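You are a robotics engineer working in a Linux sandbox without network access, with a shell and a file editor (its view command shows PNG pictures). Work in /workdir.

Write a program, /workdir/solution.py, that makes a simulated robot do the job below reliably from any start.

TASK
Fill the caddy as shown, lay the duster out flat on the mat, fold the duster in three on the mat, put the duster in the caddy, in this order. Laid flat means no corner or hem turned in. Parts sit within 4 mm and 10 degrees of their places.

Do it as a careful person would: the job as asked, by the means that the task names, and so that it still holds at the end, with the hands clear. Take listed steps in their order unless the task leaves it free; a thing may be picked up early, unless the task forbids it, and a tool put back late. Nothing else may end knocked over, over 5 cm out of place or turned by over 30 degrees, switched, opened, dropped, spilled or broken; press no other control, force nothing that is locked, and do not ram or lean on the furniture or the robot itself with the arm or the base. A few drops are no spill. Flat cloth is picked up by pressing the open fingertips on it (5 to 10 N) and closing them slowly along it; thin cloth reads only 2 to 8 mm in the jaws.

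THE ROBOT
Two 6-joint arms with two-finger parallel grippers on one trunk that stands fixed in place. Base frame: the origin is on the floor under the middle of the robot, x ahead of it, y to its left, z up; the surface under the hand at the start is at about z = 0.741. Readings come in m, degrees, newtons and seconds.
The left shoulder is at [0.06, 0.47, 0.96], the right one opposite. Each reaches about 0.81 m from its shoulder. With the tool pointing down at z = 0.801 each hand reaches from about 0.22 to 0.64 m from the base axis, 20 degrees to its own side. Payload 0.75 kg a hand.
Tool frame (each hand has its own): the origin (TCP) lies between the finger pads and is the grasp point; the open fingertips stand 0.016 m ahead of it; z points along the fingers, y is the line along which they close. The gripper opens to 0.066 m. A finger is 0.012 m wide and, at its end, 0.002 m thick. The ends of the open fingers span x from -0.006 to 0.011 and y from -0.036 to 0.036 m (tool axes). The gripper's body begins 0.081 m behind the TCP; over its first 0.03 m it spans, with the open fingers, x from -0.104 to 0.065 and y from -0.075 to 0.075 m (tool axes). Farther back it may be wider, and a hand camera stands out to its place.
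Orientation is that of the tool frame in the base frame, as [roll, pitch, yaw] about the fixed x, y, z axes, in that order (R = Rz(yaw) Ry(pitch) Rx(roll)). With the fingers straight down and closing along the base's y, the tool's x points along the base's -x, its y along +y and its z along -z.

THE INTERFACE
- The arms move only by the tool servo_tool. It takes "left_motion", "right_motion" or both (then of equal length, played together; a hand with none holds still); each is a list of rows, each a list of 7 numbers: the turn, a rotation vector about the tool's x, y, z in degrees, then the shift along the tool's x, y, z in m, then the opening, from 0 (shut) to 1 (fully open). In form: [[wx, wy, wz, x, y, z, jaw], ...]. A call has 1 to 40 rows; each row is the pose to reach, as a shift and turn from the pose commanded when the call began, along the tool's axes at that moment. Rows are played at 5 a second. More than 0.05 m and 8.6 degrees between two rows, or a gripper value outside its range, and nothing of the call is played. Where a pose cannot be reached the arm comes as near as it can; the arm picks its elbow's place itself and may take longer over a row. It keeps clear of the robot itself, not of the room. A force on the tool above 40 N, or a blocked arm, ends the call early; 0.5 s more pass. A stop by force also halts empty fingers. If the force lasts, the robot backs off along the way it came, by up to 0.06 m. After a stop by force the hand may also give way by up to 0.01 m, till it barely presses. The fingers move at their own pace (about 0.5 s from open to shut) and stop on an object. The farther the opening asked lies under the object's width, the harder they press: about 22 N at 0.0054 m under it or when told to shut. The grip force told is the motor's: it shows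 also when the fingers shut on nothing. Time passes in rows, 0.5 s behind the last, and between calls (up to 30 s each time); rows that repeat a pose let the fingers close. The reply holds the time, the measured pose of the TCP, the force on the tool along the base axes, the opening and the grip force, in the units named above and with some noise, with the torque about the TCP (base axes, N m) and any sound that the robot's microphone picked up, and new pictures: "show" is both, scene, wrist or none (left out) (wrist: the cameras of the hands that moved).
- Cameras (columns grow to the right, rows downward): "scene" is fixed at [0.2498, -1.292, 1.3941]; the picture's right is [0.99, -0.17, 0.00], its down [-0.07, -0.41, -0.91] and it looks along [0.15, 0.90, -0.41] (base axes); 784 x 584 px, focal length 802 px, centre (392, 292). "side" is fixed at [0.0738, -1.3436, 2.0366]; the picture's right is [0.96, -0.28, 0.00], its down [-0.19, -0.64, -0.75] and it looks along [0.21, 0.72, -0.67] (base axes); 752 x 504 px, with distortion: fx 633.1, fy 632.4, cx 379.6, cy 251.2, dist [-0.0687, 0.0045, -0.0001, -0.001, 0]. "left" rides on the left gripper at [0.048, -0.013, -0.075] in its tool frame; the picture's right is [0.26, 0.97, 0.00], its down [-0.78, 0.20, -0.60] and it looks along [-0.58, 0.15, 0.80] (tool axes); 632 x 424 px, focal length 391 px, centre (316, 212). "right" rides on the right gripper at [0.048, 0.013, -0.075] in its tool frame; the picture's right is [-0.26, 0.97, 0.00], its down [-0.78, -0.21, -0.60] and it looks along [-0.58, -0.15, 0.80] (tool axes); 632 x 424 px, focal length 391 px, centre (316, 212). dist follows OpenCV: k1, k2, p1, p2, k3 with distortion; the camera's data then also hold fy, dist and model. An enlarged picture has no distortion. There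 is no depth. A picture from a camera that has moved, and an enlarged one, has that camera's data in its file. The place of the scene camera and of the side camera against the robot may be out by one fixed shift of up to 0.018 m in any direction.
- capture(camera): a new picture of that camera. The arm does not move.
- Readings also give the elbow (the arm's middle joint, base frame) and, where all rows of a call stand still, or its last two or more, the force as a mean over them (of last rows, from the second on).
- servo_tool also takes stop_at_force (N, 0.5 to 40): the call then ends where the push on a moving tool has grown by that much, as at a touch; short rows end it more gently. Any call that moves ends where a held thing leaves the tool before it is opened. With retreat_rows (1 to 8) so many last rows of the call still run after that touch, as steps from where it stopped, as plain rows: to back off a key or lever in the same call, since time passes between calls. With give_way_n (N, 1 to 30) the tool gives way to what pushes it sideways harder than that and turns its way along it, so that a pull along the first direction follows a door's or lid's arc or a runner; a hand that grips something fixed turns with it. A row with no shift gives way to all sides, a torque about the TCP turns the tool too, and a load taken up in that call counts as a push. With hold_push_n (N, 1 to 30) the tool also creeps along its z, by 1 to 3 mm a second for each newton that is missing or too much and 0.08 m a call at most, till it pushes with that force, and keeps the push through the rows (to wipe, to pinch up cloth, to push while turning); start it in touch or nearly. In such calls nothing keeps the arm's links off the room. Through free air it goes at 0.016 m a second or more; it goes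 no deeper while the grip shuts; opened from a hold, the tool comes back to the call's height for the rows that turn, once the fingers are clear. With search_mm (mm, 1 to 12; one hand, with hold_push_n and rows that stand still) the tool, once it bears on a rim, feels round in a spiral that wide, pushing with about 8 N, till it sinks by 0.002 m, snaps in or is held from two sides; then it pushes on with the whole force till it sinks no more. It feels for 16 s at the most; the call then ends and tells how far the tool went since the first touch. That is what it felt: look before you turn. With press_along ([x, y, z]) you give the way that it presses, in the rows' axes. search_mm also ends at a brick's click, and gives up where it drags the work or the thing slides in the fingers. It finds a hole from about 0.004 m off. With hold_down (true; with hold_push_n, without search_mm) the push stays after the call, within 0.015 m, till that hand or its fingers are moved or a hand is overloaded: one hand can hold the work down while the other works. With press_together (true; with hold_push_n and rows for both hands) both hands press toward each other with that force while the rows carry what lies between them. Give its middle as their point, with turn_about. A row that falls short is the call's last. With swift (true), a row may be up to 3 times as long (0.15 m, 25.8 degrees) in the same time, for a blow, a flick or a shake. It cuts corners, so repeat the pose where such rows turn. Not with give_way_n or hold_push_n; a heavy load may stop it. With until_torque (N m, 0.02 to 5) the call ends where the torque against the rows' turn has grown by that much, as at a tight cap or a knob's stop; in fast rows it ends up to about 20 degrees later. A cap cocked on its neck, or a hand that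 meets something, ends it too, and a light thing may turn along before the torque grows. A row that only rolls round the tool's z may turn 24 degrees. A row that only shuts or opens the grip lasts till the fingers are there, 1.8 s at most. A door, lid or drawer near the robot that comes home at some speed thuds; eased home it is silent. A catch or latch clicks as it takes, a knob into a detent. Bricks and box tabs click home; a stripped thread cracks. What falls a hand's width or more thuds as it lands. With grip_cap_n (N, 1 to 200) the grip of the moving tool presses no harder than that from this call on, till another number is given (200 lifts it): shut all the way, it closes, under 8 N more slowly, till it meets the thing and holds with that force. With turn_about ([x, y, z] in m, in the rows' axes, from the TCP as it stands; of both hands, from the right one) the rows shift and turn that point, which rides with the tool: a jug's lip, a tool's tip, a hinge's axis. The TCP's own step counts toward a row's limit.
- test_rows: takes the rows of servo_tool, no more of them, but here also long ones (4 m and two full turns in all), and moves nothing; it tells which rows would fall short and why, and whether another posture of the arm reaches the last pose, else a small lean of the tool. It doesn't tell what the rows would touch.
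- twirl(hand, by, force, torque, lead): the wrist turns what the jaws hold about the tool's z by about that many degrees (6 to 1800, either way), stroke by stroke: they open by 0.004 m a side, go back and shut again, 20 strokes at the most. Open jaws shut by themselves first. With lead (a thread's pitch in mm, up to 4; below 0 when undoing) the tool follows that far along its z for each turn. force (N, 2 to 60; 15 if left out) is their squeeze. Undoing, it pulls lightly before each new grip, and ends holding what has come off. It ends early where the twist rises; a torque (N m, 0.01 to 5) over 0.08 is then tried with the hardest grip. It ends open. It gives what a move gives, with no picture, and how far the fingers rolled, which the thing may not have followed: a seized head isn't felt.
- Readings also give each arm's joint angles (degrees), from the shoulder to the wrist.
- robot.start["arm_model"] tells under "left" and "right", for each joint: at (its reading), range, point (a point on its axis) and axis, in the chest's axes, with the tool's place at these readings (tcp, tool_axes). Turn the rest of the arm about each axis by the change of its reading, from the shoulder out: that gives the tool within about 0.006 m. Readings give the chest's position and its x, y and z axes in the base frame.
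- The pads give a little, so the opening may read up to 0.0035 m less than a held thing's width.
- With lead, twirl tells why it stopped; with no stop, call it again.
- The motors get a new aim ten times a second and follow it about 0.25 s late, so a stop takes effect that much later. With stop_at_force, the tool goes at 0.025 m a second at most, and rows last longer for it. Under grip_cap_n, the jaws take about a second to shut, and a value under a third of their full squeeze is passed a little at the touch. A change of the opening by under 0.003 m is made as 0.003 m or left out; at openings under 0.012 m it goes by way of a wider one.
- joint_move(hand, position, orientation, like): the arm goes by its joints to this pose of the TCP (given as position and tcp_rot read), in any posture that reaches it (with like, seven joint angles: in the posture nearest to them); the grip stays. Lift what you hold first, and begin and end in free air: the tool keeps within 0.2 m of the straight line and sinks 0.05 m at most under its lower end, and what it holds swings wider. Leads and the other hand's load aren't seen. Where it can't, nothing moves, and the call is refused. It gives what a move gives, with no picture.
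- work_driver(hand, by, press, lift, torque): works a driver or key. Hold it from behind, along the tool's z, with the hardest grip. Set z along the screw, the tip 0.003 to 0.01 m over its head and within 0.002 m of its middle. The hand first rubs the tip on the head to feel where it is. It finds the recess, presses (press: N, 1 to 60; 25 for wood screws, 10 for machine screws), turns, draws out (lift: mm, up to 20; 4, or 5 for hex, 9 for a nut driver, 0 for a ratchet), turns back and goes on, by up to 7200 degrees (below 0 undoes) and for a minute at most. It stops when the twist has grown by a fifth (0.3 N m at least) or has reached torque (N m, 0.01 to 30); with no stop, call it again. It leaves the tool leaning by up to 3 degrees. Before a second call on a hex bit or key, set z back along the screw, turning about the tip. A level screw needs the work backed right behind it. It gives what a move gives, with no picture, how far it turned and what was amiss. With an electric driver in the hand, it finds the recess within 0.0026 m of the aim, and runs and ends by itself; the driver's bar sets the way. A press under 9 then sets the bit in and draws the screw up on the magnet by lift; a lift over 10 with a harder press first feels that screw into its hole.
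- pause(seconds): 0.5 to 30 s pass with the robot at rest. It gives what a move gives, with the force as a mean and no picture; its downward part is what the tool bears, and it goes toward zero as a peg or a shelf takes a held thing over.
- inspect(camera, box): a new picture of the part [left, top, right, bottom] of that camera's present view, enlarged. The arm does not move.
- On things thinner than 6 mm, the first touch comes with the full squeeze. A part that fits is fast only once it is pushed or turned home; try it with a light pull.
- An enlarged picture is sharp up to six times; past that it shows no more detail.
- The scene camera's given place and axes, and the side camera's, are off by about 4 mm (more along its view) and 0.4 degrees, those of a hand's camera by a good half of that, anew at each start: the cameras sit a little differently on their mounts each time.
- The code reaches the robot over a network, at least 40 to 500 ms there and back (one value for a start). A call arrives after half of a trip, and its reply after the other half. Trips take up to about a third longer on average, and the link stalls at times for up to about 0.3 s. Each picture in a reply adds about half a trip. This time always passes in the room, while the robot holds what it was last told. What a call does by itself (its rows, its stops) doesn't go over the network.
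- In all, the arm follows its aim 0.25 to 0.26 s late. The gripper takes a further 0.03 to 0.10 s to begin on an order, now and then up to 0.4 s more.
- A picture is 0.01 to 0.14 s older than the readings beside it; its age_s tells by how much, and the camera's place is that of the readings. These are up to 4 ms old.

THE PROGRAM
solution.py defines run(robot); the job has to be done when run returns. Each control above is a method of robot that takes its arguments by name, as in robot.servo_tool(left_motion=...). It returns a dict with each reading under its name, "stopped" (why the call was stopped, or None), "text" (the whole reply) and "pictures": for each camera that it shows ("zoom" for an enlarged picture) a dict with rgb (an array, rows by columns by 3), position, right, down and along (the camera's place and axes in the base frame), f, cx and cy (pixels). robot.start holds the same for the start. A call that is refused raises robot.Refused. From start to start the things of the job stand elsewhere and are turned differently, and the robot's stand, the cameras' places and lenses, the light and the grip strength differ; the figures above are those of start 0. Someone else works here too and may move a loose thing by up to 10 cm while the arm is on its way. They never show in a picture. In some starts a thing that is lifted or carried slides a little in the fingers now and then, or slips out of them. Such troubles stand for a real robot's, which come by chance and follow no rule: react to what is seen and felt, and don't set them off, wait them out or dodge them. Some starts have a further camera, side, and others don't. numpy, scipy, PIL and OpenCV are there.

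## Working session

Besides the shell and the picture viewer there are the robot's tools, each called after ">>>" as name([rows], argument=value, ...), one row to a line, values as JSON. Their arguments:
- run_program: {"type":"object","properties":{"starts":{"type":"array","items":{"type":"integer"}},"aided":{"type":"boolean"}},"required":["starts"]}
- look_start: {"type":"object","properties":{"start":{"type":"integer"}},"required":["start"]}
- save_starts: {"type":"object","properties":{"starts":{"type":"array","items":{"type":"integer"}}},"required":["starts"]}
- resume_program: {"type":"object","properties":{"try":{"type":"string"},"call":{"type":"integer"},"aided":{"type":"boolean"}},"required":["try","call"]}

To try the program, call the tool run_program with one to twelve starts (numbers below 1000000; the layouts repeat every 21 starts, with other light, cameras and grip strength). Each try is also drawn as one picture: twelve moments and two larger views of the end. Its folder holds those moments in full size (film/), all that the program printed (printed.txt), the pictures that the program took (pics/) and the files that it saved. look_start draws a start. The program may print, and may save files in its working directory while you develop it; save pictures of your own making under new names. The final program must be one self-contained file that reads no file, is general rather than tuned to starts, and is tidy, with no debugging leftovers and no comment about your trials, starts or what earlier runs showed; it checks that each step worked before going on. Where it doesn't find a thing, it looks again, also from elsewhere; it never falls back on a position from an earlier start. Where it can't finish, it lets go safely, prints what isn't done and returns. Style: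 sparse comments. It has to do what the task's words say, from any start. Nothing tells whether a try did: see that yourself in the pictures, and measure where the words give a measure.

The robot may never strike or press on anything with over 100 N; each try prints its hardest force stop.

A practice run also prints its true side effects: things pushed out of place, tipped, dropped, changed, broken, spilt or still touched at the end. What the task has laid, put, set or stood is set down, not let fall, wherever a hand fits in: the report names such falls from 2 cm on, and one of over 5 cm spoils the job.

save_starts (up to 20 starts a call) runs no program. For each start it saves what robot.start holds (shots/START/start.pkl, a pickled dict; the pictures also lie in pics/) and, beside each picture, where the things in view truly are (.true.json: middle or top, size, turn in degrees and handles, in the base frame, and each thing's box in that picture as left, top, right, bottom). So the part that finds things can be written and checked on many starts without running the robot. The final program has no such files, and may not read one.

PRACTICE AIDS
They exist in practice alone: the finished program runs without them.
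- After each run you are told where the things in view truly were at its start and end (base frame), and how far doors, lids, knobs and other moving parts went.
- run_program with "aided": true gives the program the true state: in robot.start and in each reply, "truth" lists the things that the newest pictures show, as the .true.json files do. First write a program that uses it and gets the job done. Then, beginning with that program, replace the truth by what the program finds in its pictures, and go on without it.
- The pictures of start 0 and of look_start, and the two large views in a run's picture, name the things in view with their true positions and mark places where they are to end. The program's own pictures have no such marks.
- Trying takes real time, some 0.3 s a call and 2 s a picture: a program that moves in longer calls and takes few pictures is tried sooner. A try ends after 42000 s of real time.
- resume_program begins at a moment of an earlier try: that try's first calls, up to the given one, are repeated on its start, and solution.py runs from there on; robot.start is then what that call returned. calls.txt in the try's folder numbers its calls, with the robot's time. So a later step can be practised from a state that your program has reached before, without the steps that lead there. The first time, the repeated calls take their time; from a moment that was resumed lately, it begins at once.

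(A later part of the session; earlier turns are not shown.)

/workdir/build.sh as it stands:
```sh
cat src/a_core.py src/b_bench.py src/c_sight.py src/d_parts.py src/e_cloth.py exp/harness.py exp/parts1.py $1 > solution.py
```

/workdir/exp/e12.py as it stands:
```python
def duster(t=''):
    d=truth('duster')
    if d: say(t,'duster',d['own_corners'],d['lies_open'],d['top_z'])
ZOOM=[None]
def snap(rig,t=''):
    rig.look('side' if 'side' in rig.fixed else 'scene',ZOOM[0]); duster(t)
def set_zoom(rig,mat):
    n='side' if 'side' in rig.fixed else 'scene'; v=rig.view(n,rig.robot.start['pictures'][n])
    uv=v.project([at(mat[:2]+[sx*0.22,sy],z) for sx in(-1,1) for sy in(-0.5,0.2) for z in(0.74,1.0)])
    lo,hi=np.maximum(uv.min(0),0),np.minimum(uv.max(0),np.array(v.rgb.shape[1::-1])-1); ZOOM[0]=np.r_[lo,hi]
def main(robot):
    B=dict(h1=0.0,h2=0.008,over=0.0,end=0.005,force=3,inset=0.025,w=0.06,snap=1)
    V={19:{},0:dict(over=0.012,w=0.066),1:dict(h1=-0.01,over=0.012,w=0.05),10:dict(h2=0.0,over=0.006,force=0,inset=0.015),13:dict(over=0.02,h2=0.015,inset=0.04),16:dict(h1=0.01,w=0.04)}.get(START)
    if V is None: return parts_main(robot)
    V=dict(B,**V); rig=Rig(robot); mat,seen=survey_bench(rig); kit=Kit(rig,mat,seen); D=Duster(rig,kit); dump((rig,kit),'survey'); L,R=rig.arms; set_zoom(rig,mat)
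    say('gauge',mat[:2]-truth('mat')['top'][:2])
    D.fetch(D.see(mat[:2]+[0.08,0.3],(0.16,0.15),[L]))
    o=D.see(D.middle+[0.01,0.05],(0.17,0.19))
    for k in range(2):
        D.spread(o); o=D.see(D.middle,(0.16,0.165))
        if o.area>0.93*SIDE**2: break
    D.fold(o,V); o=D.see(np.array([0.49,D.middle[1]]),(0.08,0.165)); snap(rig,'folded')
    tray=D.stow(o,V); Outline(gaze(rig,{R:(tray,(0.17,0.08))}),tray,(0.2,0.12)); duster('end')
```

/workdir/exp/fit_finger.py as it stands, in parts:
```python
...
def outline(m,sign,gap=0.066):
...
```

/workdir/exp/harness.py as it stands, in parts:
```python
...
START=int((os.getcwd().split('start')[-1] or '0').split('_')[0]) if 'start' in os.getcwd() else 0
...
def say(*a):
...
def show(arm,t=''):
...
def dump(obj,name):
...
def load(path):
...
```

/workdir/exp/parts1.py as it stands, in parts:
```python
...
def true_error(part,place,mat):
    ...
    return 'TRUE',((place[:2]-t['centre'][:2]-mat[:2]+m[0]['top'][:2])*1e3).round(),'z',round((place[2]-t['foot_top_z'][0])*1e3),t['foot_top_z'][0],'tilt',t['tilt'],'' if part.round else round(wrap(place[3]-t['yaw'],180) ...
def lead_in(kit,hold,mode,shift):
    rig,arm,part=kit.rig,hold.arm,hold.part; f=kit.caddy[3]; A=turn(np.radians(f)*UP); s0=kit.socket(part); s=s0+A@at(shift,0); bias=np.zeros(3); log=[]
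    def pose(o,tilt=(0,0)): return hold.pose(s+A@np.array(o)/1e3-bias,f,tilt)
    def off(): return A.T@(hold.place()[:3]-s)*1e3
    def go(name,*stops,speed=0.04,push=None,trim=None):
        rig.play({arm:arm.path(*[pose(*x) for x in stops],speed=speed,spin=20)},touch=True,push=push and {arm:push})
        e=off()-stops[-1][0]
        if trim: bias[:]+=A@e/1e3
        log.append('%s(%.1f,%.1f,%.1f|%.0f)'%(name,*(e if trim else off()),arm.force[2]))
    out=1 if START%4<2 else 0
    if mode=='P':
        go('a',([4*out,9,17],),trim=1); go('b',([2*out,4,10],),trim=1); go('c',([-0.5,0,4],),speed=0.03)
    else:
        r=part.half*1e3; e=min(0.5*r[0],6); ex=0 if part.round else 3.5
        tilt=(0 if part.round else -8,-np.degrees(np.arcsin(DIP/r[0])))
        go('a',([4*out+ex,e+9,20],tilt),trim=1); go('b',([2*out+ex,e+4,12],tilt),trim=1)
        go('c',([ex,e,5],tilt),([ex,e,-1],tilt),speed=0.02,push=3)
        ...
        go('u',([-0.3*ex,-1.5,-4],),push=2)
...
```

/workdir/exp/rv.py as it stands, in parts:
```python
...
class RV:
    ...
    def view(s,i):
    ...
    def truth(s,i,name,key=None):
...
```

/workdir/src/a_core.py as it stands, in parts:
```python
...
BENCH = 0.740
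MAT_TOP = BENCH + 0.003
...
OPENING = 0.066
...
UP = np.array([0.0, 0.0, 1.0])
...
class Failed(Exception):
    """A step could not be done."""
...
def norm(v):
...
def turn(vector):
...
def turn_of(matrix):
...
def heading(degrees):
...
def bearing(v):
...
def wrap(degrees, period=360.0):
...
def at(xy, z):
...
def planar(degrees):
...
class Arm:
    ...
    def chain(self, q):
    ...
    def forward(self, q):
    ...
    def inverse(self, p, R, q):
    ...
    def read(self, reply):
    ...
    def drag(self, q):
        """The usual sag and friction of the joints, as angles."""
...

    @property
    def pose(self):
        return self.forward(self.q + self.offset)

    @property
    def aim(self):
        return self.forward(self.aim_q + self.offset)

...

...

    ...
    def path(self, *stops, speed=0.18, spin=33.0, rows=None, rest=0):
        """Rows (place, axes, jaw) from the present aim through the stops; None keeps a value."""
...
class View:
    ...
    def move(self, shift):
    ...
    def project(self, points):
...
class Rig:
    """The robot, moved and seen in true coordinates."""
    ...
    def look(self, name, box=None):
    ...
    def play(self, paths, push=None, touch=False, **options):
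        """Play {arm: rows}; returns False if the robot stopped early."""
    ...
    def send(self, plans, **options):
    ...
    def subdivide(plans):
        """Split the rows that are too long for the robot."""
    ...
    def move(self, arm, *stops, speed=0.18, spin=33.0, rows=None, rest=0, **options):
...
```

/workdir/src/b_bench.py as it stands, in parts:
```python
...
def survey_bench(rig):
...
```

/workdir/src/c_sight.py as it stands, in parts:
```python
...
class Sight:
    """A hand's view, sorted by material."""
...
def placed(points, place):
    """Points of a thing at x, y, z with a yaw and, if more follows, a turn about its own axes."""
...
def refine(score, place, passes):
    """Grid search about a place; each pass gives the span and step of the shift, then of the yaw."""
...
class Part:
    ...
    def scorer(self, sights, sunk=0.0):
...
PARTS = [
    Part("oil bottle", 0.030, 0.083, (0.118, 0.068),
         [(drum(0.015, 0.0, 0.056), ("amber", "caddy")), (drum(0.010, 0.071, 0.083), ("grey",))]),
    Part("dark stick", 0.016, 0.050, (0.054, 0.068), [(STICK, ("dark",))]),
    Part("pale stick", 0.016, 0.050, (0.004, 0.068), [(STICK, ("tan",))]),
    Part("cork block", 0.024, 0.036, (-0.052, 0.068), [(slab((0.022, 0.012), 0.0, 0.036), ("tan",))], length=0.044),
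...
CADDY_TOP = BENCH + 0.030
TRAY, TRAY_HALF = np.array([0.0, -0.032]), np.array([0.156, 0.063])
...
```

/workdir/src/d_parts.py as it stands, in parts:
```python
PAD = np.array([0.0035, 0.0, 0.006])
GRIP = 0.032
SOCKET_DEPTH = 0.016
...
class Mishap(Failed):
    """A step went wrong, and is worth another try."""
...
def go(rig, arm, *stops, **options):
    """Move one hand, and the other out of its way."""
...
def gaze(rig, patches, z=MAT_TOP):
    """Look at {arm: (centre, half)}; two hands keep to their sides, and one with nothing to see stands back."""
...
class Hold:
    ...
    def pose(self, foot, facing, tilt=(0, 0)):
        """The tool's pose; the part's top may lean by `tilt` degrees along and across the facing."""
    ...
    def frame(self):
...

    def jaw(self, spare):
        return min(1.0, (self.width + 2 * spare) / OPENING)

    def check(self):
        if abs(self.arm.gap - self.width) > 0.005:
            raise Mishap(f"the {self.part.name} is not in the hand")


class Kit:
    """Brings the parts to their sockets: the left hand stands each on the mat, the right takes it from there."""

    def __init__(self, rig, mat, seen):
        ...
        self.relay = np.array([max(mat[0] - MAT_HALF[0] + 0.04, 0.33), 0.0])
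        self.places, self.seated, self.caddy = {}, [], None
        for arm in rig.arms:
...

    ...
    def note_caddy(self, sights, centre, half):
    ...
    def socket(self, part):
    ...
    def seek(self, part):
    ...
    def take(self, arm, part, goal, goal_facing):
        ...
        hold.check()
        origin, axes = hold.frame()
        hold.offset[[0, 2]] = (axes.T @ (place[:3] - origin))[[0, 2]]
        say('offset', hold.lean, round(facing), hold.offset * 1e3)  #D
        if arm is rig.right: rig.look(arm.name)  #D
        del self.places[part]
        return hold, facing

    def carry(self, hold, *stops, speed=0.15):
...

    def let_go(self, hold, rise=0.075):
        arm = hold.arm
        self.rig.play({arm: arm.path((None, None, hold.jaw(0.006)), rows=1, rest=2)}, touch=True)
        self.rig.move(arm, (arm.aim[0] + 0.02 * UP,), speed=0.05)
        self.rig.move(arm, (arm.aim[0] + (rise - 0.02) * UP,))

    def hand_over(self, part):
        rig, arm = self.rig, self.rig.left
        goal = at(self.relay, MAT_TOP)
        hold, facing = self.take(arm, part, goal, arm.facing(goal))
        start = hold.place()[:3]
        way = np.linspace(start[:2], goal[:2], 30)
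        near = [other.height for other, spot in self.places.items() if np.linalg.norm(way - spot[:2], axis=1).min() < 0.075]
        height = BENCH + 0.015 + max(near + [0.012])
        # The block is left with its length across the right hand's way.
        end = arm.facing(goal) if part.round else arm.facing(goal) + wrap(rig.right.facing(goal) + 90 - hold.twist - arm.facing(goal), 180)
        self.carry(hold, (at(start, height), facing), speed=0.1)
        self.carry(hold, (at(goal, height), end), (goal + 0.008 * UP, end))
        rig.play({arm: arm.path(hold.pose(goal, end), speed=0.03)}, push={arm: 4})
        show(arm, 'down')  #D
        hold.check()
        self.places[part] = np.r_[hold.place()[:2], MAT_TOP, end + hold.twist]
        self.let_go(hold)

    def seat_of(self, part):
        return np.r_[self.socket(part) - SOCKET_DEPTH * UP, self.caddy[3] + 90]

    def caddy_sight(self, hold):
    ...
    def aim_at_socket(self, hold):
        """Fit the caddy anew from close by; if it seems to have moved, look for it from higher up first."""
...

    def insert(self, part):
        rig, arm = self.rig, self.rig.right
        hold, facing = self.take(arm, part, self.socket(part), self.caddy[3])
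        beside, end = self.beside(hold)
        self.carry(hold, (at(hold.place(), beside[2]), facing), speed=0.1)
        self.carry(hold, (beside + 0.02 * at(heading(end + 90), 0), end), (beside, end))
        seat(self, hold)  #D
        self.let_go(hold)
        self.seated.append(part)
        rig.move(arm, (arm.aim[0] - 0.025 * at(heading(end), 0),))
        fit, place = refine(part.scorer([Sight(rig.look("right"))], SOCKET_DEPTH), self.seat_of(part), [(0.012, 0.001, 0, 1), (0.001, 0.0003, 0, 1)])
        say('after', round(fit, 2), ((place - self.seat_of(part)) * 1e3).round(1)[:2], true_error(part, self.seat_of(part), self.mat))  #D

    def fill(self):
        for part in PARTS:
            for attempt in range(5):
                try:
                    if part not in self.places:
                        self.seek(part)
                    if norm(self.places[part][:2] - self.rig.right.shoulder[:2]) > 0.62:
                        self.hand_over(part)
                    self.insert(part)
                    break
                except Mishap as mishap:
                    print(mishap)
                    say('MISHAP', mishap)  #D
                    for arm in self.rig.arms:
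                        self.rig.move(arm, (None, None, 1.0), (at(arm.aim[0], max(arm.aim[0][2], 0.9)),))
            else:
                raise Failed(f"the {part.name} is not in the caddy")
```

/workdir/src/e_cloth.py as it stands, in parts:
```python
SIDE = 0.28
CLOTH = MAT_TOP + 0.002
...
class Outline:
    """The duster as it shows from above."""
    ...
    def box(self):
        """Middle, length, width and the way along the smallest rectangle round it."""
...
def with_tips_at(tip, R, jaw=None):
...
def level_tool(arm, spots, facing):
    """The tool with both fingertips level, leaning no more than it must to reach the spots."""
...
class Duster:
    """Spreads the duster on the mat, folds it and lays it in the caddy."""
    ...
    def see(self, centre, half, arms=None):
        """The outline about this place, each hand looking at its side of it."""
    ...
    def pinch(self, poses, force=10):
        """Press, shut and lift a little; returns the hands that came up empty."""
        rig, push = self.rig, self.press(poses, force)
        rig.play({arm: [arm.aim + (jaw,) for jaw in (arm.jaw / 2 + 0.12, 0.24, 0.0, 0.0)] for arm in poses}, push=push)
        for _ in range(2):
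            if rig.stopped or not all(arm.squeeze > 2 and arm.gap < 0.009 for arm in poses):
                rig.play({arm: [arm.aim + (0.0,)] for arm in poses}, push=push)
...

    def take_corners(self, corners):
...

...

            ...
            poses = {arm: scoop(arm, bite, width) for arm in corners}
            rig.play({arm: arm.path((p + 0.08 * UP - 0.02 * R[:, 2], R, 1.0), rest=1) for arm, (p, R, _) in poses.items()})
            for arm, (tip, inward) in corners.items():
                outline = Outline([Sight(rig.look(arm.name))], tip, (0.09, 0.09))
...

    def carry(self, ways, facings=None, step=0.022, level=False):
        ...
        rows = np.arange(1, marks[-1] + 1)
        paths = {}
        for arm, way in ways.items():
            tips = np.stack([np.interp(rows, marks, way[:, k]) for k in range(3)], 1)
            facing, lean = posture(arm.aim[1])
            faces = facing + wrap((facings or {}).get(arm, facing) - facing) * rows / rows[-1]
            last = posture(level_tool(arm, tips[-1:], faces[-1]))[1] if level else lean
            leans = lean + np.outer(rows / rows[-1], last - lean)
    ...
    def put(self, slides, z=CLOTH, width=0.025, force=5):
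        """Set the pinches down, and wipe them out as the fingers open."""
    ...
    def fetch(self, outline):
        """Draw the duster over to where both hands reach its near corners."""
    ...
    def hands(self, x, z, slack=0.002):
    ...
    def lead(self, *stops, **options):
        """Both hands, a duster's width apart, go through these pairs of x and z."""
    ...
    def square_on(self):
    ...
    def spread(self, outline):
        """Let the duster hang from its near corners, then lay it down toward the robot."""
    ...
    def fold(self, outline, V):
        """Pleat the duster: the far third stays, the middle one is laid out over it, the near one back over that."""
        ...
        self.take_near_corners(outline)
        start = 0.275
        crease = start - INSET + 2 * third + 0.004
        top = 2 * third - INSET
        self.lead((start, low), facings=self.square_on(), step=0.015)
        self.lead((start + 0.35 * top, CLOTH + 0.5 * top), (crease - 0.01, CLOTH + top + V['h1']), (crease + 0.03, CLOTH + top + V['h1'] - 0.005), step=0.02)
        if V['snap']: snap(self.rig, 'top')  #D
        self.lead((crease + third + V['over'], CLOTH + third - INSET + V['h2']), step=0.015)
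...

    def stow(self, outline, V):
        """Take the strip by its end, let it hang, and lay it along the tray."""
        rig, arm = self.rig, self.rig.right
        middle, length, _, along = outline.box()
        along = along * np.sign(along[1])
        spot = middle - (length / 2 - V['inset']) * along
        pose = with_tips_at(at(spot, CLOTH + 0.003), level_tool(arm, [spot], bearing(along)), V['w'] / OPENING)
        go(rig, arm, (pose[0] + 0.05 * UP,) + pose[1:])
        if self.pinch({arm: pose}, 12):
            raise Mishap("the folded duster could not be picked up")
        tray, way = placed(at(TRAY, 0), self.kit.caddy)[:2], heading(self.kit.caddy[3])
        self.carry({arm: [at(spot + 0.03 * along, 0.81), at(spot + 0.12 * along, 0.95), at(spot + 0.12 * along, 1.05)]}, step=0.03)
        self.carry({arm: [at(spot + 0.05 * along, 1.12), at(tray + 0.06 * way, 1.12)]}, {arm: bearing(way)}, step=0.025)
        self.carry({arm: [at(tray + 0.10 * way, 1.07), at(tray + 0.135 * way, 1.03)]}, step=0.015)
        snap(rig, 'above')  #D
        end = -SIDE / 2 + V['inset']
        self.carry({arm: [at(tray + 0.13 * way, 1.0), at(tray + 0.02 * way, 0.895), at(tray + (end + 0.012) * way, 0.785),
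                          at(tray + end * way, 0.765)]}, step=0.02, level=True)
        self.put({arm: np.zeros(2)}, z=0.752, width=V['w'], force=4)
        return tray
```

```bash
cd /workdir && cp -r src /tmp/src_016 && python3 - <<'E'
import re
s=open('src/d_parts.py').read()
s=s.replace("GRIP = 0.032","GRIP = 0.030")
probe='''class Probe:
    """Feels a held part into its socket: the elbow rests, the shoulder only sinks, and the light joints steer."""

    def __init__(self, rig, hold, socket, facing):
        self.rig, self.hold, self.arm, self.socket, self.facing = rig, hold, hold.arm, socket, facing
        self.axes = turn(np.radians(facing) * UP)
        radius = hold.part.half[0]
        self.bank = -np.degrees(np.arcsin(0.055 + 0.0018 / radius))
        self.entry = min(radius / 2, 0.007)
        rig.move(self.arm, *(hold.pose(socket + self.axes @ [0, self.entry + y, z], facing, (0, self.bank))
                             for y, z in ((0.009, 0.032), (0.004, 0.015))), speed=0.05, spin=25)
        hold.check()
        self.told = self.arm.inverse(*self.arm.told, self.arm.q)
        sag, friction = self.arm.drag(self.arm.q)
        self.friction = friction * self.arm.play[:, 1]
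        self.bias = sag + self.arm.play[:, 0]
        self.usual = self.lag = self.bias[1] + self.friction[1]
        self.log = []  #D

    @property
    def foot(self):
        return self.axes.T @ (self.hold.place()[:3] - self.socket)

    def joints(self, foot, bank):
        """The joints that put the foot there with the elbow as it is; the part may pitch a little."""
        arm, foot = self.arm, self.socket + self.axes @ foot
        p, R = self.hold.pose(foot, self.facing, (0, bank))
        q, free, weight = arm.q.copy(), [0, 1, 3, 4, 5], np.repeat([1.0, 0.02], 3)
        for _ in range(4):
            p1, R1, axes, points = arm.chain(q + arm.offset)
            tip = p1 + R1 @ R.T @ (foot - p)
            J = np.vstack([np.cross(axes, tip - points).T, axes.T])[:, free]
            q[free] += np.linalg.lstsq(weight[:, None] * J, weight * np.r_[foot - tip, turn_of(R @ R1.T)], rcond=None)[0]
        return q

    def step(self, spots, lead, share=0.5, bank=None):
        """Steer the foot through the spots with the shoulder `lead` degrees ahead; returns the share of that by which it sank."""
        arm, bank = self.arm, self.bank if bank is None else bank
        height, drop = self.foot[2], np.radians(lead) * norm((self.socket - arm.shoulder)[:2])
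        aim, slip, rows = arm.aim_q, arm.slip, []
        for t, spot in zip(np.arange(1, len(spots) + 1) / len(spots), spots):
            q = self.joints(at(spot, height - t * share * drop), self.bank + t * (bank - self.bank))
            slip = np.clip(slip + 3.0 * (q - aim) / self.friction, -1, 1)
            slip[1:3] = 1, arm.slip[2]
            aim, told = q, q + self.bias + slip * self.friction
            told[1:3] = max(self.told[1], q[1] + self.lag + np.radians(lead) * (1 - share)), self.told[2]
            self.told = told
            rows.append((arm.forward(told), arm.jaw, q, slip))
        if not self.rig.send(self.rig.subdivide({arm: rows})):
            raise Mishap(f"the {self.hold.part.name} was stopped on its way in")
        self.hold.check()
        self.bank = bank
        arm.aim_q = np.r_[aim[0], arm.q[1:3], aim[3:]]
        self.log.append('%s%.0f(%.1f,%.1f,%.1f|%.0f)' % ('dsf'[(len(spots) > 3) + 2 * (share == 1)], -bank, *self.foot * 1e3, arm.force[2]))  #D
        return (height - self.foot[2]) / drop

    def touch(self):
        """Lower the part till its low edge is in the socket or on the rim; returns the height of the rim."""
        blocked = 0
        for _ in range(14):
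            high = self.foot[2] > 0.007
            sank = self.step([(0, self.entry)], *((0.5, 1.0) if high else (0.35,)))
            if high:
                self.lag = np.clip(self.told[1] - self.arm.q[1], self.usual - 0.009, self.usual + 0.009)
                self.bias += (self.arm.aim_q - self.arm.q) * (self.foot[2] > 0.004)
            blocked = blocked + 1 if sank < 0.4 else 0
            if blocked > 2 * high or self.foot[2] < -0.0025:
                break
        return max(self.foot[2], -0.002)

    def engage(self, rim):
        """Slide the low edge against the socket's far wall, which centres the part; returns whether it then sank."""
        spot = np.array([0, self.entry])
        for x in (0, 0.002, -0.002, 0.004, -0.004):
            back, end = np.array([x, self.entry]), np.array([x, -0.003])
            self.step(np.vstack([np.linspace(spot, back, 5)[1:] if x else [back], np.linspace(back, end, 6)[1:]]), 0.35, 0.0)
            spot = end
            for _ in range(3):
                sank = self.step([end], 0.4)
                if sank < 0.3:
                    break
                if self.foot[2] < rim - 0.003:
                    return True
        return False

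    def sink(self, rim):
        """Stand the part upright and press it down, wiggling where it sticks; returns how deep it got."""
        spot, wiggles = self.foot[:2] + [0, 0.0005], [0.0015, 0.0025]
        for _ in range(12):
            upright = self.bank == 0
            if self.step([spot] * (2 - upright), 0.6, bank=min(self.bank + 5.5, 0)) < 0.3 and upright:
                if rim - self.foot[2] > 0.0125 or not wiggles:
                    break
                radius = wiggles.pop(0)
                self.step([spot + radius * heading(a) for a in range(90, 451, 45)] + [spot], 0.5, 0.0)
            if rim - self.foot[2] > SOCKET_DEPTH + 0.001:
                break
        return rim - self.foot[2]

    def seat(self):
        rim = self.touch()
        depth = self.sink(rim) if self.engage(rim) else 0.0
        self.rig.look('right'); say('TRY', self.hold.part.name[:6], self.hold.lean, 'IN' if depth > 0.0115 else 'OUT', round(depth * 1e3, 1), ' '.join(self.log), true_error(self.hold.part, self.hold.place(), np.zeros(3))[4:])  #D
        return depth > 0.0115


class Kit:'''
s=s.replace("class Kit:",probe)
s=s.replace("self.places, self.seated, self.caddy = {}, [], None","self.places, self.seated, self.caddy, self.hold = {}, [], None, None")
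s=s.replace('''        origin, axes = hold.frame()
        hold.offset[[0, 2]] = (axes.T @ (place[:3] - origin))[[0, 2]]
        say('offset', hold.lean, round(facing), hold.offset * 1e3)  #D
        if arm is rig.right: rig.look(arm.name)  #D
        del self.places[part]
        return hold, facing
''','''        self.hold = hold
        del self.places[part]
        hold.measure(place)
        if arm is rig.right:
            fit, place = refine(part.scorer([Sight(rig.look(arm.name))]), hold.place(), [(0.004, 0.0004, 0, 1)])
            say('offset', hold.lean, round(facing), hold.offset * 1e3, 'fit', round(fit, 2), ((place - hold.place())[:2] @ planar(facing) * 1e3).round(1), true_error(part, place, self.mat))  #D
            if fit > 0.25:
                hold.measure(place)
        return hold, facing
''')
s=s.replace('''    def jaw(self, spare):''','''    def measure(self, place):
        origin, axes = self.frame()
        self.offset[[0, 2]] = (axes.T @ (place[:3] - origin))[[0, 2]]

    def jaw(self, spare):''')
s=s.replace('''    def check(self):
        if abs(self.arm.gap - self.width) > 0.005:
''','''    @property
    def firm(self):
        return abs(self.arm.gap - self.width) < 0.005

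    def check(self):
        if not self.firm:
''')
a=s.index("    def let_go("); b=s.index("    def seat_of(")
s=s[:a]+'''    def let_go(self, hold, rise=0.075):
        arm, self.hold = hold.arm, None
        self.rig.play({arm: arm.path((None, None, hold.jaw(0.006)), rows=1, rest=2)}, touch=True)
        self.rig.move(arm, (arm.aim[0] + 0.02 * UP,), speed=0.05)
        self.rig.move(arm, (arm.aim[0] + (rise - 0.02) * UP,))

    def set_down(self, hold, facing, end, height):
        """Carry the part at this height to where either hand can take it, and stand it on the mat."""
        arm, goal = hold.arm, at(self.relay, MAT_TOP)
        self.carry(hold, (at(hold.place(), height), facing), speed=0.1)
        self.carry(hold, (at(goal, height), end), (goal + 0.008 * UP, end))
        self.rig.play({arm: arm.path(hold.pose(goal, end), speed=0.03)}, push={arm: 4})
        show(arm, 'down')  #D
        hold.check()
        self.places[hold.part] = np.r_[hold.place()[:2], MAT_TOP, end + hold.twist]
        self.let_go(hold)

    def hand_over(self, part):
        arm, goal = self.rig.left, at(self.relay, MAT_TOP)
        hold, facing = self.take(arm, part, goal, arm.facing(goal))
        way = np.linspace(hold.place()[:2], goal[:2], 30)
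        near = [other.height for other, spot in self.places.items() if np.linalg.norm(way - spot[:2], axis=1).min() < 0.075]
        # The block is left with its length across the right hand's way.
        end = arm.facing(goal) + (not part.round) * wrap(self.rig.right.facing(goal) + 90 - hold.twist - arm.facing(goal), 180)
        self.set_down(hold, facing, end, BENCH + 0.015 + max(near + [0.012]))

'''+s[b:]
a=s.index("    def insert("); 
s=s[:a]+'''    def insert(self, part):
        rig, arm = self.rig, self.rig.right
        hold, facing = self.take(arm, part, self.socket(part), self.caddy[3])
        beside, end = self.beside(hold)
        self.carry(hold, (at(hold.place(), beside[2]), facing), speed=0.1)
        for attempt in range(2 + EXTRA):
            beside, end = self.beside(hold)
            self.carry(hold, (beside + 0.02 * at(heading(end + 90), 0), end), (beside, end))
            self.aim_at_socket(hold)
            if Probe(rig, hold, self.socket(part) + injected(self, attempt), self.caddy[3]).seat() and attempt >= EXTRA:
                break
            self.carry(hold, (at(hold.place(), CADDY_TOP + 0.028), end), speed=0.06)
        else:
            raise Mishap(f"the {part.name} did not go in")
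        self.let_go(hold)
        self.seated.append(part)
        rig.move(arm, (arm.aim[0] - 0.025 * at(heading(end), 0),))
        fit, place = refine(part.scorer([Sight(rig.look("right"))], SOCKET_DEPTH), self.seat_of(part), [(0.012, 0.001, 0, 1), (0.001, 0.0003, 0, 1)])
        say('after', round(fit, 2), ((place - self.seat_of(part)) * 1e3).round(1)[:2], true_error(part, self.seat_of(part), self.mat))  #D

    def recover(self):
        """Set down what is still held, and raise the open hands."""
        hold = self.hold
        if hold and hold.firm:
            facing = hold.place()[3] - hold.twist
            self.set_down(hold, facing, hold.arm.facing(self.relay), max(CADDY_TOP + 0.028, hold.place()[2]))
        self.hold = None
        for arm in self.rig.arms:
            self.rig.move(arm, (None, None, max(arm.jaw, min(1.0, (arm.gap + 0.012) / OPENING))), rest=2)
            self.rig.move(arm, (at(arm.aim[0], max(arm.aim[0][2], 0.88)),))

    def fill(self):
        for part in PARTS:
            for attempt in range(5):
                try:
                    if attempt:
                        self.recover()
                    if part not in self.places:
                        self.seek(part)
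                    if norm(self.places[part][:2] - self.rig.right.shoulder[:2]) > 0.62:
                        self.hand_over(part)
                    self.insert(part)
                    break
                except Mishap as mishap:
                    print(mishap)
                    say('MISHAP', mishap)  #D
            else:
                raise Failed(f"the {part.name} is not in the caddy")


'''
open('src/d_parts.py','w').write(s)

t=open('exp/parts1.py').read()
t=t[:t.index("def lead_in")]+'''EXTRA=1
def injected(kit,attempt):
    if attempt: return np.zeros(3)
    x,y=[(2.5,0),(-2.5,0),(0,2.5),(0,-2.5),(2,2),(-2,-2)][(START+len(kit.seated))%6]; say('inject',x,y)
    return at(planar(kit.caddy[3])@[x/1e3,y/1e3],0)
'''
open('exp/parts1.py','w').write(t)
E
grep -n "def eye_pose" -A12 src/b_bench.py; grep -n "^def \|^class " src/b_bench.py
```

```text
204:def eye_pose(arm, eye, facing, lean, bank=0.0):
205-    """The tool's pose that puts the hand's camera at `eye`."""
206-    R = tool(facing, lean) @ turn([np.radians(bank), 0, 0])
207-    return np.asarray(eye, float) - R @ arm.eye[0], R
208-
209-
210-def survey_bench(rig):
211-    pictures = rig.robot.start["pictures"]
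212-    views = {name: rig.view(name, picture) for name, picture in pictures.items()}
213-    mat = rough_mat(views.values())
214-    if mat is None:
215-        raise Failed("the mat was not found")
216-    survey = Survey(rig, mat)
1:def blurred(rgb, sigma=1.0):
5:def tidy(mask, close=0, open_=0):
13:def largest(mask):
18:def is_green(image, least=0.035):
23:def grid(centre, half, step, z):
30:def rectangles(votes, points, half, yaws):
41:def rough_mat(views):
55:def mat_border(view):
79:def values(image, pixels):
86:class Fingertips:
123:class Survey:
204:def eye_pose(arm, eye, facing, lean, bank=0.0):
210:def survey_bench(rig):
```

```bash
cd /workdir && python3 - <<'E'
import pickle,glob,json,numpy as np
s=pickle.load(open(sorted(glob.glob('shots/*/start.pkl'))[0],'rb')); print(s['arm_model']['right']['range'])
for k in range(21):
    T={}
    for f in glob.glob(f'shots/{k}/pics/*.true.json'):
        j=json.load(open(f)); j=j if isinstance(j,list) else j.get('things',j)
        for t in j: T[t['name']+('/t' if 'top' in t else '')]=t
    if 'caddy' in T:
        c=T['caddy']; yaw=c['yaw']+90; yaw=(yaw+90)%180-90; u=np.array([np.cos(np.radians(yaw)),np.sin(np.radians(yaw))]); tray=np.array(c['centre'][:2])+0.032*np.array([u[1],-u[0]])
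        near,far=tray-0.12*u-[0.06,-0.47],tray+0.12*u-[0.06,-0.47]
        print(k,T['mat/t']['top'][:2] if 'mat/t' in T else None,c['centre'][:2],round(yaw),'near rel',round(yaw-np.degrees(np.arctan2(near[1],near[0]))),round(np.hypot(*near),2),'far rel',round(yaw-np.degrees(np.arctan2(far[1],far[0]))),round(np.hypot(*far),2))
E
```

```text
[[-175.0, 175.0], [-104.0, 70.0], [0.0, 0.0], [2.0, 178.0], [-175.0, 175.0], [-105.0, 126.0], [-175.0, 175.0]]
0 [0.49, -0.035] [0.471, -0.412] -3 near rel -9 0.29 far rel -5 0.53
1 [0.44, 0.015] [0.428, -0.366] -1 near rel -18 0.26 far rel -9 0.49
2 [0.44, 0.015] [0.431, -0.354] -1 near rel -20 0.26 far rel -10 0.5
3 [0.44, 0.015] [0.425, -0.35] 3 near rel -15 0.26 far rel -8 0.5
4 [0.49, 0.115] [0.515, -0.253] 5 near rel -22 0.38 far rel -14 0.61
5 [0.44, 0.015] [0.456, -0.352] 0 near rel -17 0.29 far rel -9 0.52
6 [0.44, 0.015] [0.456, -0.354] 4 near rel -11 0.29 far rel -6 0.53
7 [0.49, -0.035] [0.496, -0.408] -3 near rel -10 0.32 far rel -5 0.55
8 [0.49, -0.035] [0.505, -0.398] 4 near rel -2 0.33 far rel -1 0.57
9 [0.44, 0.015] [0.469, -0.357] -6 near rel -24 0.3 far rel -13 0.53
10 [0.49, -0.035] [0.491, -0.415] -3 near rel -8 0.31 far rel -5 0.55
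11 [0.49, -0.035] [0.502, -0.407] 6 near rel 3 0.33 far rel 2 0.57
12 [0.49, -0.035] [0.506, -0.425] 0 near rel -2 0.33 far rel -1 0.57
13 [0.49, -0.085] [0.518, -0.469] 2 near rel 8 0.34 far rel 5 0.58
14 [0.49, 0.065] [0.474, -0.299] 3 near rel -21 0.32 far rel -12 0.55
15 [0.49, -0.035] [0.523, -0.412] 2 near rel -2 0.34 far rel -1 0.58
16 [0.54, 0.065] [0.535, -0.302] 5 near rel -14 0.38 far rel -9 0.62
17 [0.49, -0.035] [0.494, -0.401] 1 near rel -5 0.32 far rel -3 0.56
18 [0.49, -0.035] [0.507, -0.416] -1 near rel -5 0.33 far rel -3 0.57
19 [0.49, -0.035] [0.525, -0.418] 0 near rel -3 0.35 far rel -2 0.59
20 [0.49, -0.035] [0.496, -0.414] -1 near rel -6 0.32 far rel -3 0.56
```

```bash
cd /workdir && grep -n -i "stroke" -A14 exp/e9.py exp/e10.py exp/cloth1.py | cut -c1-230 | head -50; for d in runs/016_start{0,10,13,16,19}; do grep -h "see\|duster \[" $d/notes.txt | cut -c1-190; echo; done
```

```text
exp/e10.py:26:def stroke(rig,ways,force=3,w=0.016):
exp/e10.py-27-    push=press(rig,{a:(v[0],best_facing(a,v[1] if norm(v[1]-a.shoulder[:2])>norm(v[0]-a.shoulder[:2]) else v[0],a.facing(v[0]))) for a,v in ways.items()},w,force,over=0.03,also={a:[at(v[1],Z)] for a,v in ways.items()
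exp/e10.py-28-    rig.play({a:a.path(held(at(v[1],Z),a.aim[1]),rows=4) for a,v in ways.items()},push=push)
exp/e10.py-29-    say('slid',[(a.force.round(0),((a.pose[0]-a.aim[0])*1e3).round(0)) for a in ways])
exp/e10.py-30-    rig.play({a:a.path((a.aim[0]+0.012*UP,),speed=0.03) for a in ways},touch=True); lift(rig,list(ways),0.03)
exp/e10.py-31-def main(robot):
exp/e10.py-32-    S,SH,YAW,OUT={1:(1,1,90,0.03),2:(2,1,0,0.03),6:(3,0,45,0.03),22:(2,0,90,0.03),15:(1,0,-45,0.03),23:(3,1,90,0.015),
exp/e10.py-33-                  19:(1,1,90,0.03),40:(2,1,0,0.03),61:(3,0,45,0.015),82:(1,0,0,0.015)}[START]
exp/e10.py-34-    rig=Rig(robot); sv=survey_bench(rig); L,Rr=rig.arms; m=sv.mat; set_zoom(rig,m)
exp/e10.py-35-    shift=m[:2]-np.array(truth('mat')['top'][:2]); tray=truth('caddy','top') or [t for t in robot.start['truth'] if t['name']=='caddy' and 'top' in t][0]
exp/e10.py-36-    now=lambda t:np.array(duster(t)['own_corners'])[:,:2]+shift
exp/e10.py-37-    def corners(t):
exp/e10.py-38-        overview(rig,mid,[Rr]); return now(t)
exp/e10.py-39-    x0=m[0]-MAT_HALF[0]+0.02; yc=max(0,m[1]-0.065); mid=np.array([x0+0.14,yc])
exp/e10.py-40-    T=mid+0.14*np.array([[-1,1],[-1,-1],[1,-1],[1,1]]); w=0.036; A=0.027
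--
exp/e10.py:65:        try: stroke(rig,W)
exp/e10.py-66-        except Failed as e: say('FAILED',e)
exp/e10.py-67-    for i,j,al in {1:[(3,2,0),(0,1,0)],2:[(3,0,1),(1,2,1),(3,2,1),(0,1,1)],3:[(0,2,0),(3,1,0)]}[S]: rub(i,j,al)
exp/e10.py-68-    C=corners('smoothed'); dump((rig,sv),'flat')
exp/e10.py-69-    n=unit(C[0]+C[1]-C[2]-C[3]); side=norm(C[0]+C[1]-C[2]-C[3])/2; e=np.array([n[1],-n[0]]); e*=np.sign(e[1])
exp/e10.py-70-    for far in(True,False):
exp/e10.py-71-        K={L:3,Rr:2} if far else {L:0,Rr:1}; v=n if far else -n
exp/e10.py-72-        scoop(K); ins=A*0.707; Lp=side/3-0.003-ins; sg=1 if far else -1
exp/e10.py-73-        G={a:C[k]+ins*v-a.side*e*(ins+0.001) for a,k in K.items()}; F={a:posture(a.aim[1])[0]-a.side*sg*YAW for a in K}
exp/e10.py-74-        try: carry(rig,{k:[at(g+v*u*Lp,Z+h) for u,h in((0.3,0.45*Lp),(1.0,0.85*Lp),(1.6,0.45*Lp),(1.95,0.018))] for k,g in G.items()},F,step=0.012,level=True)
exp/e10.py-75-        except Failed as x:
exp/e10.py-76-            say('FAILED',x); carry(rig,{k:[at(g+v*u*Lp,Z+h) for u,h in((0.3,0.45*Lp),(1.0,0.85*Lp),(1.6,0.45*Lp),(1.95,0.018))] for k,g in G.items()},step=0.012,level=True)
exp/e10.py-77-        put(rig,rig.arms,0.022,{a:OUT*unit(v+a.side*e) for a in K},z=Z+(0.004 if far else 0.007),push=0); C2=corners('folded')
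exp/e10.py-78-        if far: C[:2]=C2[:2]
exp/e10.py-79-    rig.look('right',[190,70,440,330]); dump((rig,sv),'folded')
[20 t=27] see 1.032 0.96 [0.342 0.2834] [([0.41 , 0.363]), ([0.425, 0.321]), ([0.443, 0.173]), ([0.719, 0.157]), ([0.735, 0.429]), ([0.453, 0.446])]
[20 t=27]  duster [[0.45, 0.453, 0.74], [0.44, 0.173, 0.744], [0.722, 0.158, 0.741], [0.733, 0.436, 0.743]] 1.0 0.756
[35 t=52] see 0.986 1.0 [0.2898 0.2848] [([0.417, -0.093]), ([0.682, -0.024]), ([0.598, 0.241]), ([0.335, 0.164])]
[35 t=52]  duster [[0.331, 0.166, 0.744], [0.416, -0.091, 0.753], [0.682, -0.02, 0.744], [0.601, 0.247, 0.741]] 1.0 0.753
[38 t=57] CRASH Traceback (most recent call last): File "solution.py", line 1477, in run try: main(TAP) ~~~~^^^^^ File "solution.py", line 1544, in main D.spread(o); o=D.see(D.middle,(0.16,0

[20 t=26] see 0.509 1.0 [0.2592 0.2344] [([0.428, 0.382]), ([0.464, 0.293]), ([0.511, 0.206]), ([0.678, 0.251]), ([0.694, 0.31 ]), ([0.676, 0.419]), ([0.442, 0.433])]
[20 t=26]  duster [[0.463, 0.431, 0.741], [0.512, 0.211, 0.746], [0.683, 0.261, 0.742], [0.676, 0.43, 0.742]] 0.51 0.786
[34 t=46] see 0.73 1.0 [0.2775 0.2751] [([0.416, -0.106]), ([0.636, 0.016]), ([0.637, 0.187]), ([0.362, 0.161])]
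[34 t=46]  duster [[0.358, 0.167, 0.749], [0.415, -0.103, 0.751], [0.599, 0.037, 0.744], [0.634, 0.195, 0.746]] 0.75 0.774
[52 t=75] see 0.964 1.0 [0.2856 0.2804] [([0.331, -0.136]), ([0.607, -0.136]), ([0.605, 0.137]), ([0.33 , 0.137])]
[52 t=75]  duster [[0.328, 0.143, 0.748], [0.33, -0.134, 0.751], [0.606, -0.132, 0.749], [0.604, 0.145, 0.746]] 1.0 0.751
[54 t=79] CRASH Traceback (most recent call last): File "solution.py", line 1477, in run try: main(TAP) ~~~~^^^^^ File "solution.py", line 1546, in main D.fold(o,V); o=D.see(np.([0.49,D.midd

[20 t=28] see 0.5 0.93 [0.249 0.2273] [([0.44 , 0.271]), ([0.512, 0.167]), ([0.68 , 0.214]), ([0.689, 0.27 ]), ([0.673, 0.382]), ([0.455, 0.309])]
[20 t=28]  duster [[0.463, 0.381, 0.741], [0.512, 0.16, 0.746], [0.683, 0.211, 0.742], [0.676, 0.38, 0.742]] 0.51 0.786
[22 t=32] CRASH Traceback (most recent call last): File "solution.py", line 1477, in run try: main(TAP) ~~~~^^^^^ File "solution.py", line 1541, in main D.fetch(D.see(mat[:2]+[0.08,0.3],(0.1

[20 t=31] see 0.457 0.85 [0.2162 0.2121] [([0.558, 0.314]), ([0.723, 0.36 ]), ([0.738, 0.416]), ([0.718, 0.529])]
[20 t=31]  duster [[0.513, 0.531, 0.741], [0.562, 0.31, 0.746], [0.733, 0.361, 0.742], [0.726, 0.53, 0.742]] 0.51 0.786
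[33 t=52] see 0.79 1.0 [0.277 0.2732] [([0.472, -0.092]), ([0.665, 0.229]), ([0.398, 0.168])]
[33 t=52]  duster [[0.401, 0.169, 0.748], [0.472, -0.093, 0.752], [0.67, 0.052, 0.744], [0.67, 0.231, 0.746]] 0.81 0.777
[36 t=57] CRASH Traceback (most recent call last): File "solution.py", line 1477, in run try: main(TAP) ~~~~^^^^^ File "solution.py", line 1544, in main D.spread(o); o=D.see(D.middle,(0.16,0

[20 t=28] see 0.983 0.87 [0.3318 0.2824] [([0.431, 0.179]), ([0.708, 0.173]), ([0.709, 0.445]), ([0.436, 0.45 ]), ([0.39 , 0.329])]
[20 t=28]  duster [[0.44, 0.455, 0.74], [0.43, 0.176, 0.744], [0.714, 0.167, 0.741], [0.718, 0.447, 0.741]] 1.0 0.746
[36 t=55] see 0.995 1.0 [0.2877 0.286 ] [([0.412, -0.102]), ([0.672, -0.018]), ([0.58 , 0.241]), ([0.317, 0.148])]
[36 t=55]  duster [[0.316, 0.147, 0.748], [0.404, -0.101, 0.754], [0.672, -0.025, 0.744], [0.58, 0.241, 0.742]] 1.0 0.754
[39 t=58] CRASH Traceback (most recent call last): File "solution.py", line 1477, in run try: main(TAP) ~~~~^^^^^ File "solution.py", line 1544, in main D.spread(o); o=D.see(D.middle,(0.16,0
```

```bash
cd /workdir && python3 - <<'E'
s=open('src/e_cloth.py').read()
s=s.replace('''            rig.play({arm: arm.path((p + 0.08 * UP - 0.02 * R[:, 2], R, 1.0), rest=1) for arm, (p, R, _) in poses.items()})
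''','''            rig.play({arm: arm.path((p + R @ [0.035, 0, -0.085] + 0.02 * norm(R[:2, 2]) * UP, R, 1.0), rest=1) for arm, (p, R, _) in poses.items()})
''')
s=s.replace('''        rig.play({arm: [arm.aim + (jaw,) for jaw in (arm.jaw / 2 + 0.12, 0.24, 0.0, 0.0)] for arm in poses}, push=push)
''','''        paths = {}
        for arm in poses:
            (p, R), jaws = arm.aim, np.linspace(arm.jaw, 0.24, int(arm.jaw / 0.16))[1:]
            paths[arm] = [(p + (max(jaw, 0.1) - arm.jaw) * OPENING / 2 * abs(R[2, 1]) * UP, R, jaw) for jaw in np.r_[jaws, 0, 0]]
        rig.play(paths, push=push)
''')
s=s.replace('''            if rig.stopped or not all(arm.squeeze > 2 and arm.gap < 0.009 for arm in poses):''','''            if rig.stopped or not all(arm.squeeze > 2 and arm.gap < 0.014 for arm in poses):''')
s=s.replace('''        start = 0.275
''','''        snap(self.rig, 'pinched')  #D
        start = 0.275
''')
s=s.replace('''        self.lead((start, low), facings=self.square_on(), step=0.015)
''','''        self.lead((start, low), facings=self.square_on(), step=0.015)
        snap(self.rig, 'pulled')  #D
''')
a=s.index("    def stow(")
s=s[:a]+'''    def stow(self, outline, V):
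        """Scoop up all three layers at the strip's end, let it hang, and lay it along the tray."""
        rig, arm = self.rig, self.rig.right
        bite, width, bank, force = V['scoop']
        middle, _, _, along = outline.box()
        along = along * np.sign(along[1])
        offsets = outline.rim - middle
        end = (offsets @ along)[np.abs(offsets @ planar(90) @ along) < 0.012].min()
        spot = middle + (end + bite - width / 2) * along
        facing = bearing(along) - 90
        R = turn(np.radians(bank) * at(heading(facing), 0)) @ level_tool(arm, [spot], facing)
        pose = with_tips_at(at(spot, CLOTH - 0.001 + width / 2 * abs(R[2, 1])), R, width / OPENING)
        go(rig, arm, (pose[0] + 0.05 * UP,) + pose[1:])
        if self.pinch({arm: pose}, force):
            raise Mishap("the folded duster could not be picked up")
        rig.look("right")  #D
        tray, way = placed(at(TRAY, 0), self.kit.caddy)[:2], heading(self.kit.caddy[3])
        floor, hang = BENCH + 0.006, SIDE - bite + 0.01
        self.carry({arm: [at(spot + 0.015 * along, 0.80), at(spot + 0.04 * along - [0.03, 0], 1.0), at(spot - [0.06, 0], 1.11)]}, step=0.025, level=True)
        snap(rig, 'hung')  #D
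        self.carry({arm: [at(tray - 0.02 * way, 1.11), at(tray + 0.125 * way, floor + hang + 0.045)]}, {arm: bearing(way) - 90}, step=0.015)
        snap(rig, 'above')  #D
        near = bite - SIDE / 2 - 0.008
        self.carry({arm: [at(tray + 0.128 * way, floor + hang), at(tray + (near + 0.025) * way, floor + 0.04), at(tray + near * way, floor + 0.018)]},
                   step=0.015, level=True)
        self.put({arm: -0.008 * way}, z=floor + 0.005, width=0.036, force=3)
        return tray


'''
open('src/e_cloth.py','w').write(s)
open('exp/e13.py','w').write('''def duster(t=''):
    d=truth('duster')
    if d: say(t,'duster',d['own_corners'],d['lies_open'],d['top_z'])
ZOOM=[None]
def snap(rig,t=''):
    rig.look('side' if 'side' in rig.fixed else 'scene',ZOOM[0]); duster(t)
def set_zoom(rig,mat):
    n='side' if 'side' in rig.fixed else 'scene'; v=rig.view(n,rig.robot.start['pictures'][n])
    uv=v.project([at(mat[:2]+[sx*0.22,sy],z) for sx in(-1,1) for sy in(-0.5,0.2) for z in(0.74,1.0)])
    lo,hi=np.maximum(uv.min(0),0),np.minimum(uv.max(0),np.array(v.rgb.shape[1::-1])-1); ZOOM[0]=np.r_[lo,hi]
def main(robot):
    V=dict(h1=-0.01,h2=0.008,over=0.012 if START%2 else 0.006,end=0.005,force=3,snap=1)
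    V['scoop']=[(0.035,0.045,0,12),(0.035,0.045,8,10),(0.045,0.055,8,10),(0.035,0.045,15,8),(0.025,0.035,10,10),(0.05,0.06,14,10)][START%6]
    rig=Rig(robot); mat,seen=survey_bench(rig); kit=Kit(rig,mat,seen); D=Duster(rig,kit); dump((rig,kit),'survey'); L,R=rig.arms; set_zoom(rig,mat)
    say('gauge',mat[:2]-truth('mat')['top'][:2],V)
    try: kit.fill()
    except Failed as e: say('FAILED',e); kit.recover()
    kit.note_caddy(gaze(rig,{R:(kit.caddy[:2]+[0,0.03],(0.16,0.08))},0.78),kit.caddy[:2],(0.1,0.1)); dump((rig,kit),'filled')
    stage=0
    for k in range(7):
        try:
            if stage==0: D.fetch(D.see(mat[:2]+[0.08,0.3],(0.16,0.15),[L])); stage=1
            if stage==1: D.spread(D.see(D.middle+[0.01,0.05],(0.17,0.19))); stage=2
            o=D.see(D.middle,(0.16,0.165))
            if o.area<0.93*SIDE**2: D.spread(o); continue
            dump((rig,kit),'flat'); D.fold(o,V); break
        except Mishap as e:
            say('MISHAP',e); rig.play({a:a.path((None,None,1.0),(at(a.aim[0],max(a.aim[0][2],0.86)),)) for a in rig.arms})
    o=D.see(np.array([0.49,D.middle[1]]),(0.08,0.165)); snap(rig,'folded'); dump((rig,kit),'folded')
    tray=D.stow(o,V); Outline(gaze(rig,{R:(tray,(0.17,0.08))}),tray,(0.2,0.12)); duster('end')
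''')
E
sh build.sh exp/e13.py && (python3 exp/mock.py runs/014_start19 19 & python3 exp/mock.py runs/013_start16 37; wait); grep -h "TRY\|MISHAP\|FAILED" /tmp/mock/x_start37/notes.txt | head -5 | cut -c1-500
```

```text
crash
[406 t=495] CRASH Traceback (most recent call last): File "/workdir/solution.py", line 1627, in run try: main(TAP) ~~~~^^^^^ File "/workdir/solution.py", line 1670, in main tray=D.stow(o,V); Outline(gaze(rig,{R:(tray,(0.17,0.08))}),tray,(0.2,0.12)); duster('end') File "/workdir/solution.py", line 1564, in stow tray, way = placed(at(TRAY, 0), self.kit.caddy)[:2], heading(self.kit.caddy[3]) ~~~~~~^^^^^^^^^^^^^^^^^^^^^^^^^^^^^ File "/workdir/solution.py", line 747, in placed axes = turn(np.radians(place[3]) * UP) ~~~~~^^^ TypeError: 'NoneType' object is not subscriptable 
[406 t=495] end
 calls 388 shots 62 sim 495 cpu 15
crash
[405 t=504] CRASH Traceback (most recent call last): File "/workdir/solution.py", line 1627, in run try: main(TAP) ~~~~^^^^^ File "/workdir/solution.py", line 1670, in main tray=D.stow(o,V); Outline(gaze(rig,{R:(tray,(0.17,0.08))}),tray,(0.2,0.12)); duster('end') File "/workdir/solution.py", line 1564, in stow tray, way = placed(at(TRAY, 0), self.kit.caddy)[:2], heading(self.kit.caddy[3]) ~~~~~~^^^^^^^^^^^^^^^^^^^^^^^^^^^^^ File "/workdir/solution.py", line 747, in placed axes = turn(np.radians(place[3]) * UP) ~~~~~^^^ TypeError: 'NoneType' object is not subscriptable 
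[405 t=504] end
 calls 387 shots 64 sim 504 cpu 16
[55 t=71] TRY oil bo 23.0 IN 17.3 f10(0.0,7.0,9.5|13) f10(0.0,7.0,3.9|13) d10(0.0,7.0,2.0|13) d10(0.0,7.0,0.1|13) d10(0.0,7.0,-1.9|13) d10(0.0,7.0,-3.8|13) s10(0.0,-3.0,-3.8|13) d10(0.0,-3.0,-6.0|13) d5(0.0,-2.5,-9.3|13) d0(-0.0,-2.5,-12.7|13) d0(-0.0,-2.5,-16.0|13) d0(-0.0,-2.5,-19.3|13) (0.74, 'tilt', 0, '')
[72 t=89] TRY oil bo 23.0 IN 17.4 f10(0.0,7.0,9.4|13) f10(0.0,7.0,3.9|13) d10(0.0,7.0,2.0|13) d10(0.0,7.0,0.0|13) d10(0.0,7.0,-1.9|13) d10(0.0,7.0,-3.9|13) s10(0.0,-3.0,-3.9|13) d10(0.0,-3.0,-6.1|13) d5(0.0,-2.5,-9.4|13) d0(-0.0,-2.5,-12.8|13) d0(-0.0,-2.5,-16.1|13) d0(-0.0,-2.5,-19.4|13) (0.74, 'tilt', 0, '')
[116 t=144] TRY dark s 9.0 IN 19.0 f16(0.0,4.0,10.0|13) f16(0.0,4.0,4.9|13) d16(0.0,4.0,3.2|13) d16(0.0,4.0,1.4|13) d16(0.0,4.0,-0.3|13) d16(0.0,4.0,-2.1|13) d16(0.0,4.0,-3.9|13) s16(0.0,-3.0,-3.9|13) d16(0.0,-3.0,-5.9|13) d11(0.0,-2.5,-8.9|13) d5(-0.0,-2.5,-11.9|13) d0(-0.1,-2.5,-14.9|13) d0(-0.1,-2.5,-18.0|13) d0(-0.1,-2.5,-21.0|13) (0.74, 'tilt', 0, '')
[135 t=164] TRY dark s 9.0 IN 18.9 f16(0.0,4.0,10.0|13) f16(0.0,4.0,5.0|13) d16(0.0,4.0,3.2|13) d16(0.0,4.0,1.4|13) d16(0.0,4.0,-0.3|13) d16(0.0,4.0,-2.1|13) d16(0.0,4.0,-3.8|13) s16(0.0,-3.0,-3.8|13) d16(0.0,-3.0,-5.8|13) d11(0.0,-2.5,-8.9|13) d5(-0.0,-2.5,-11.9|13) d0(-0.1,-2.5,-14.9|13) d0(-0.1,-2.5,-17.9|13) d0(-0.1,-2.5,-20.9|13) (0.74, 'tilt', 0, '')
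[180 t=221] TRY pale s 7.0 IN 17.5 f16(0.0,4.0,10.4|13) f16(0.0,4.0,5.8|13) d16(0.0,4.0,4.2|13) d16(0.0,4.0,2.6|13) d16(0.0,4.0,1.0|13) d16(0.0,4.0,-0.7|13) d16(0.0,4.0,-2.3|13) d16(0.0,4.0,-3.9|13) s16(0.0,-3.0,-3.9|13) d16(0.0,-3.0,-5.7|13) d11(0.0,-2.5,-8.5|13) d5(-0.0,-2.5,-11.2|13) d0(-0.1,-2.5,-14.0|13) d0(-0.1,-2.5,-16.8|13) d0(-0.1,-2.5,-19.5|13) (0.74, 'tilt', 0, '')
```

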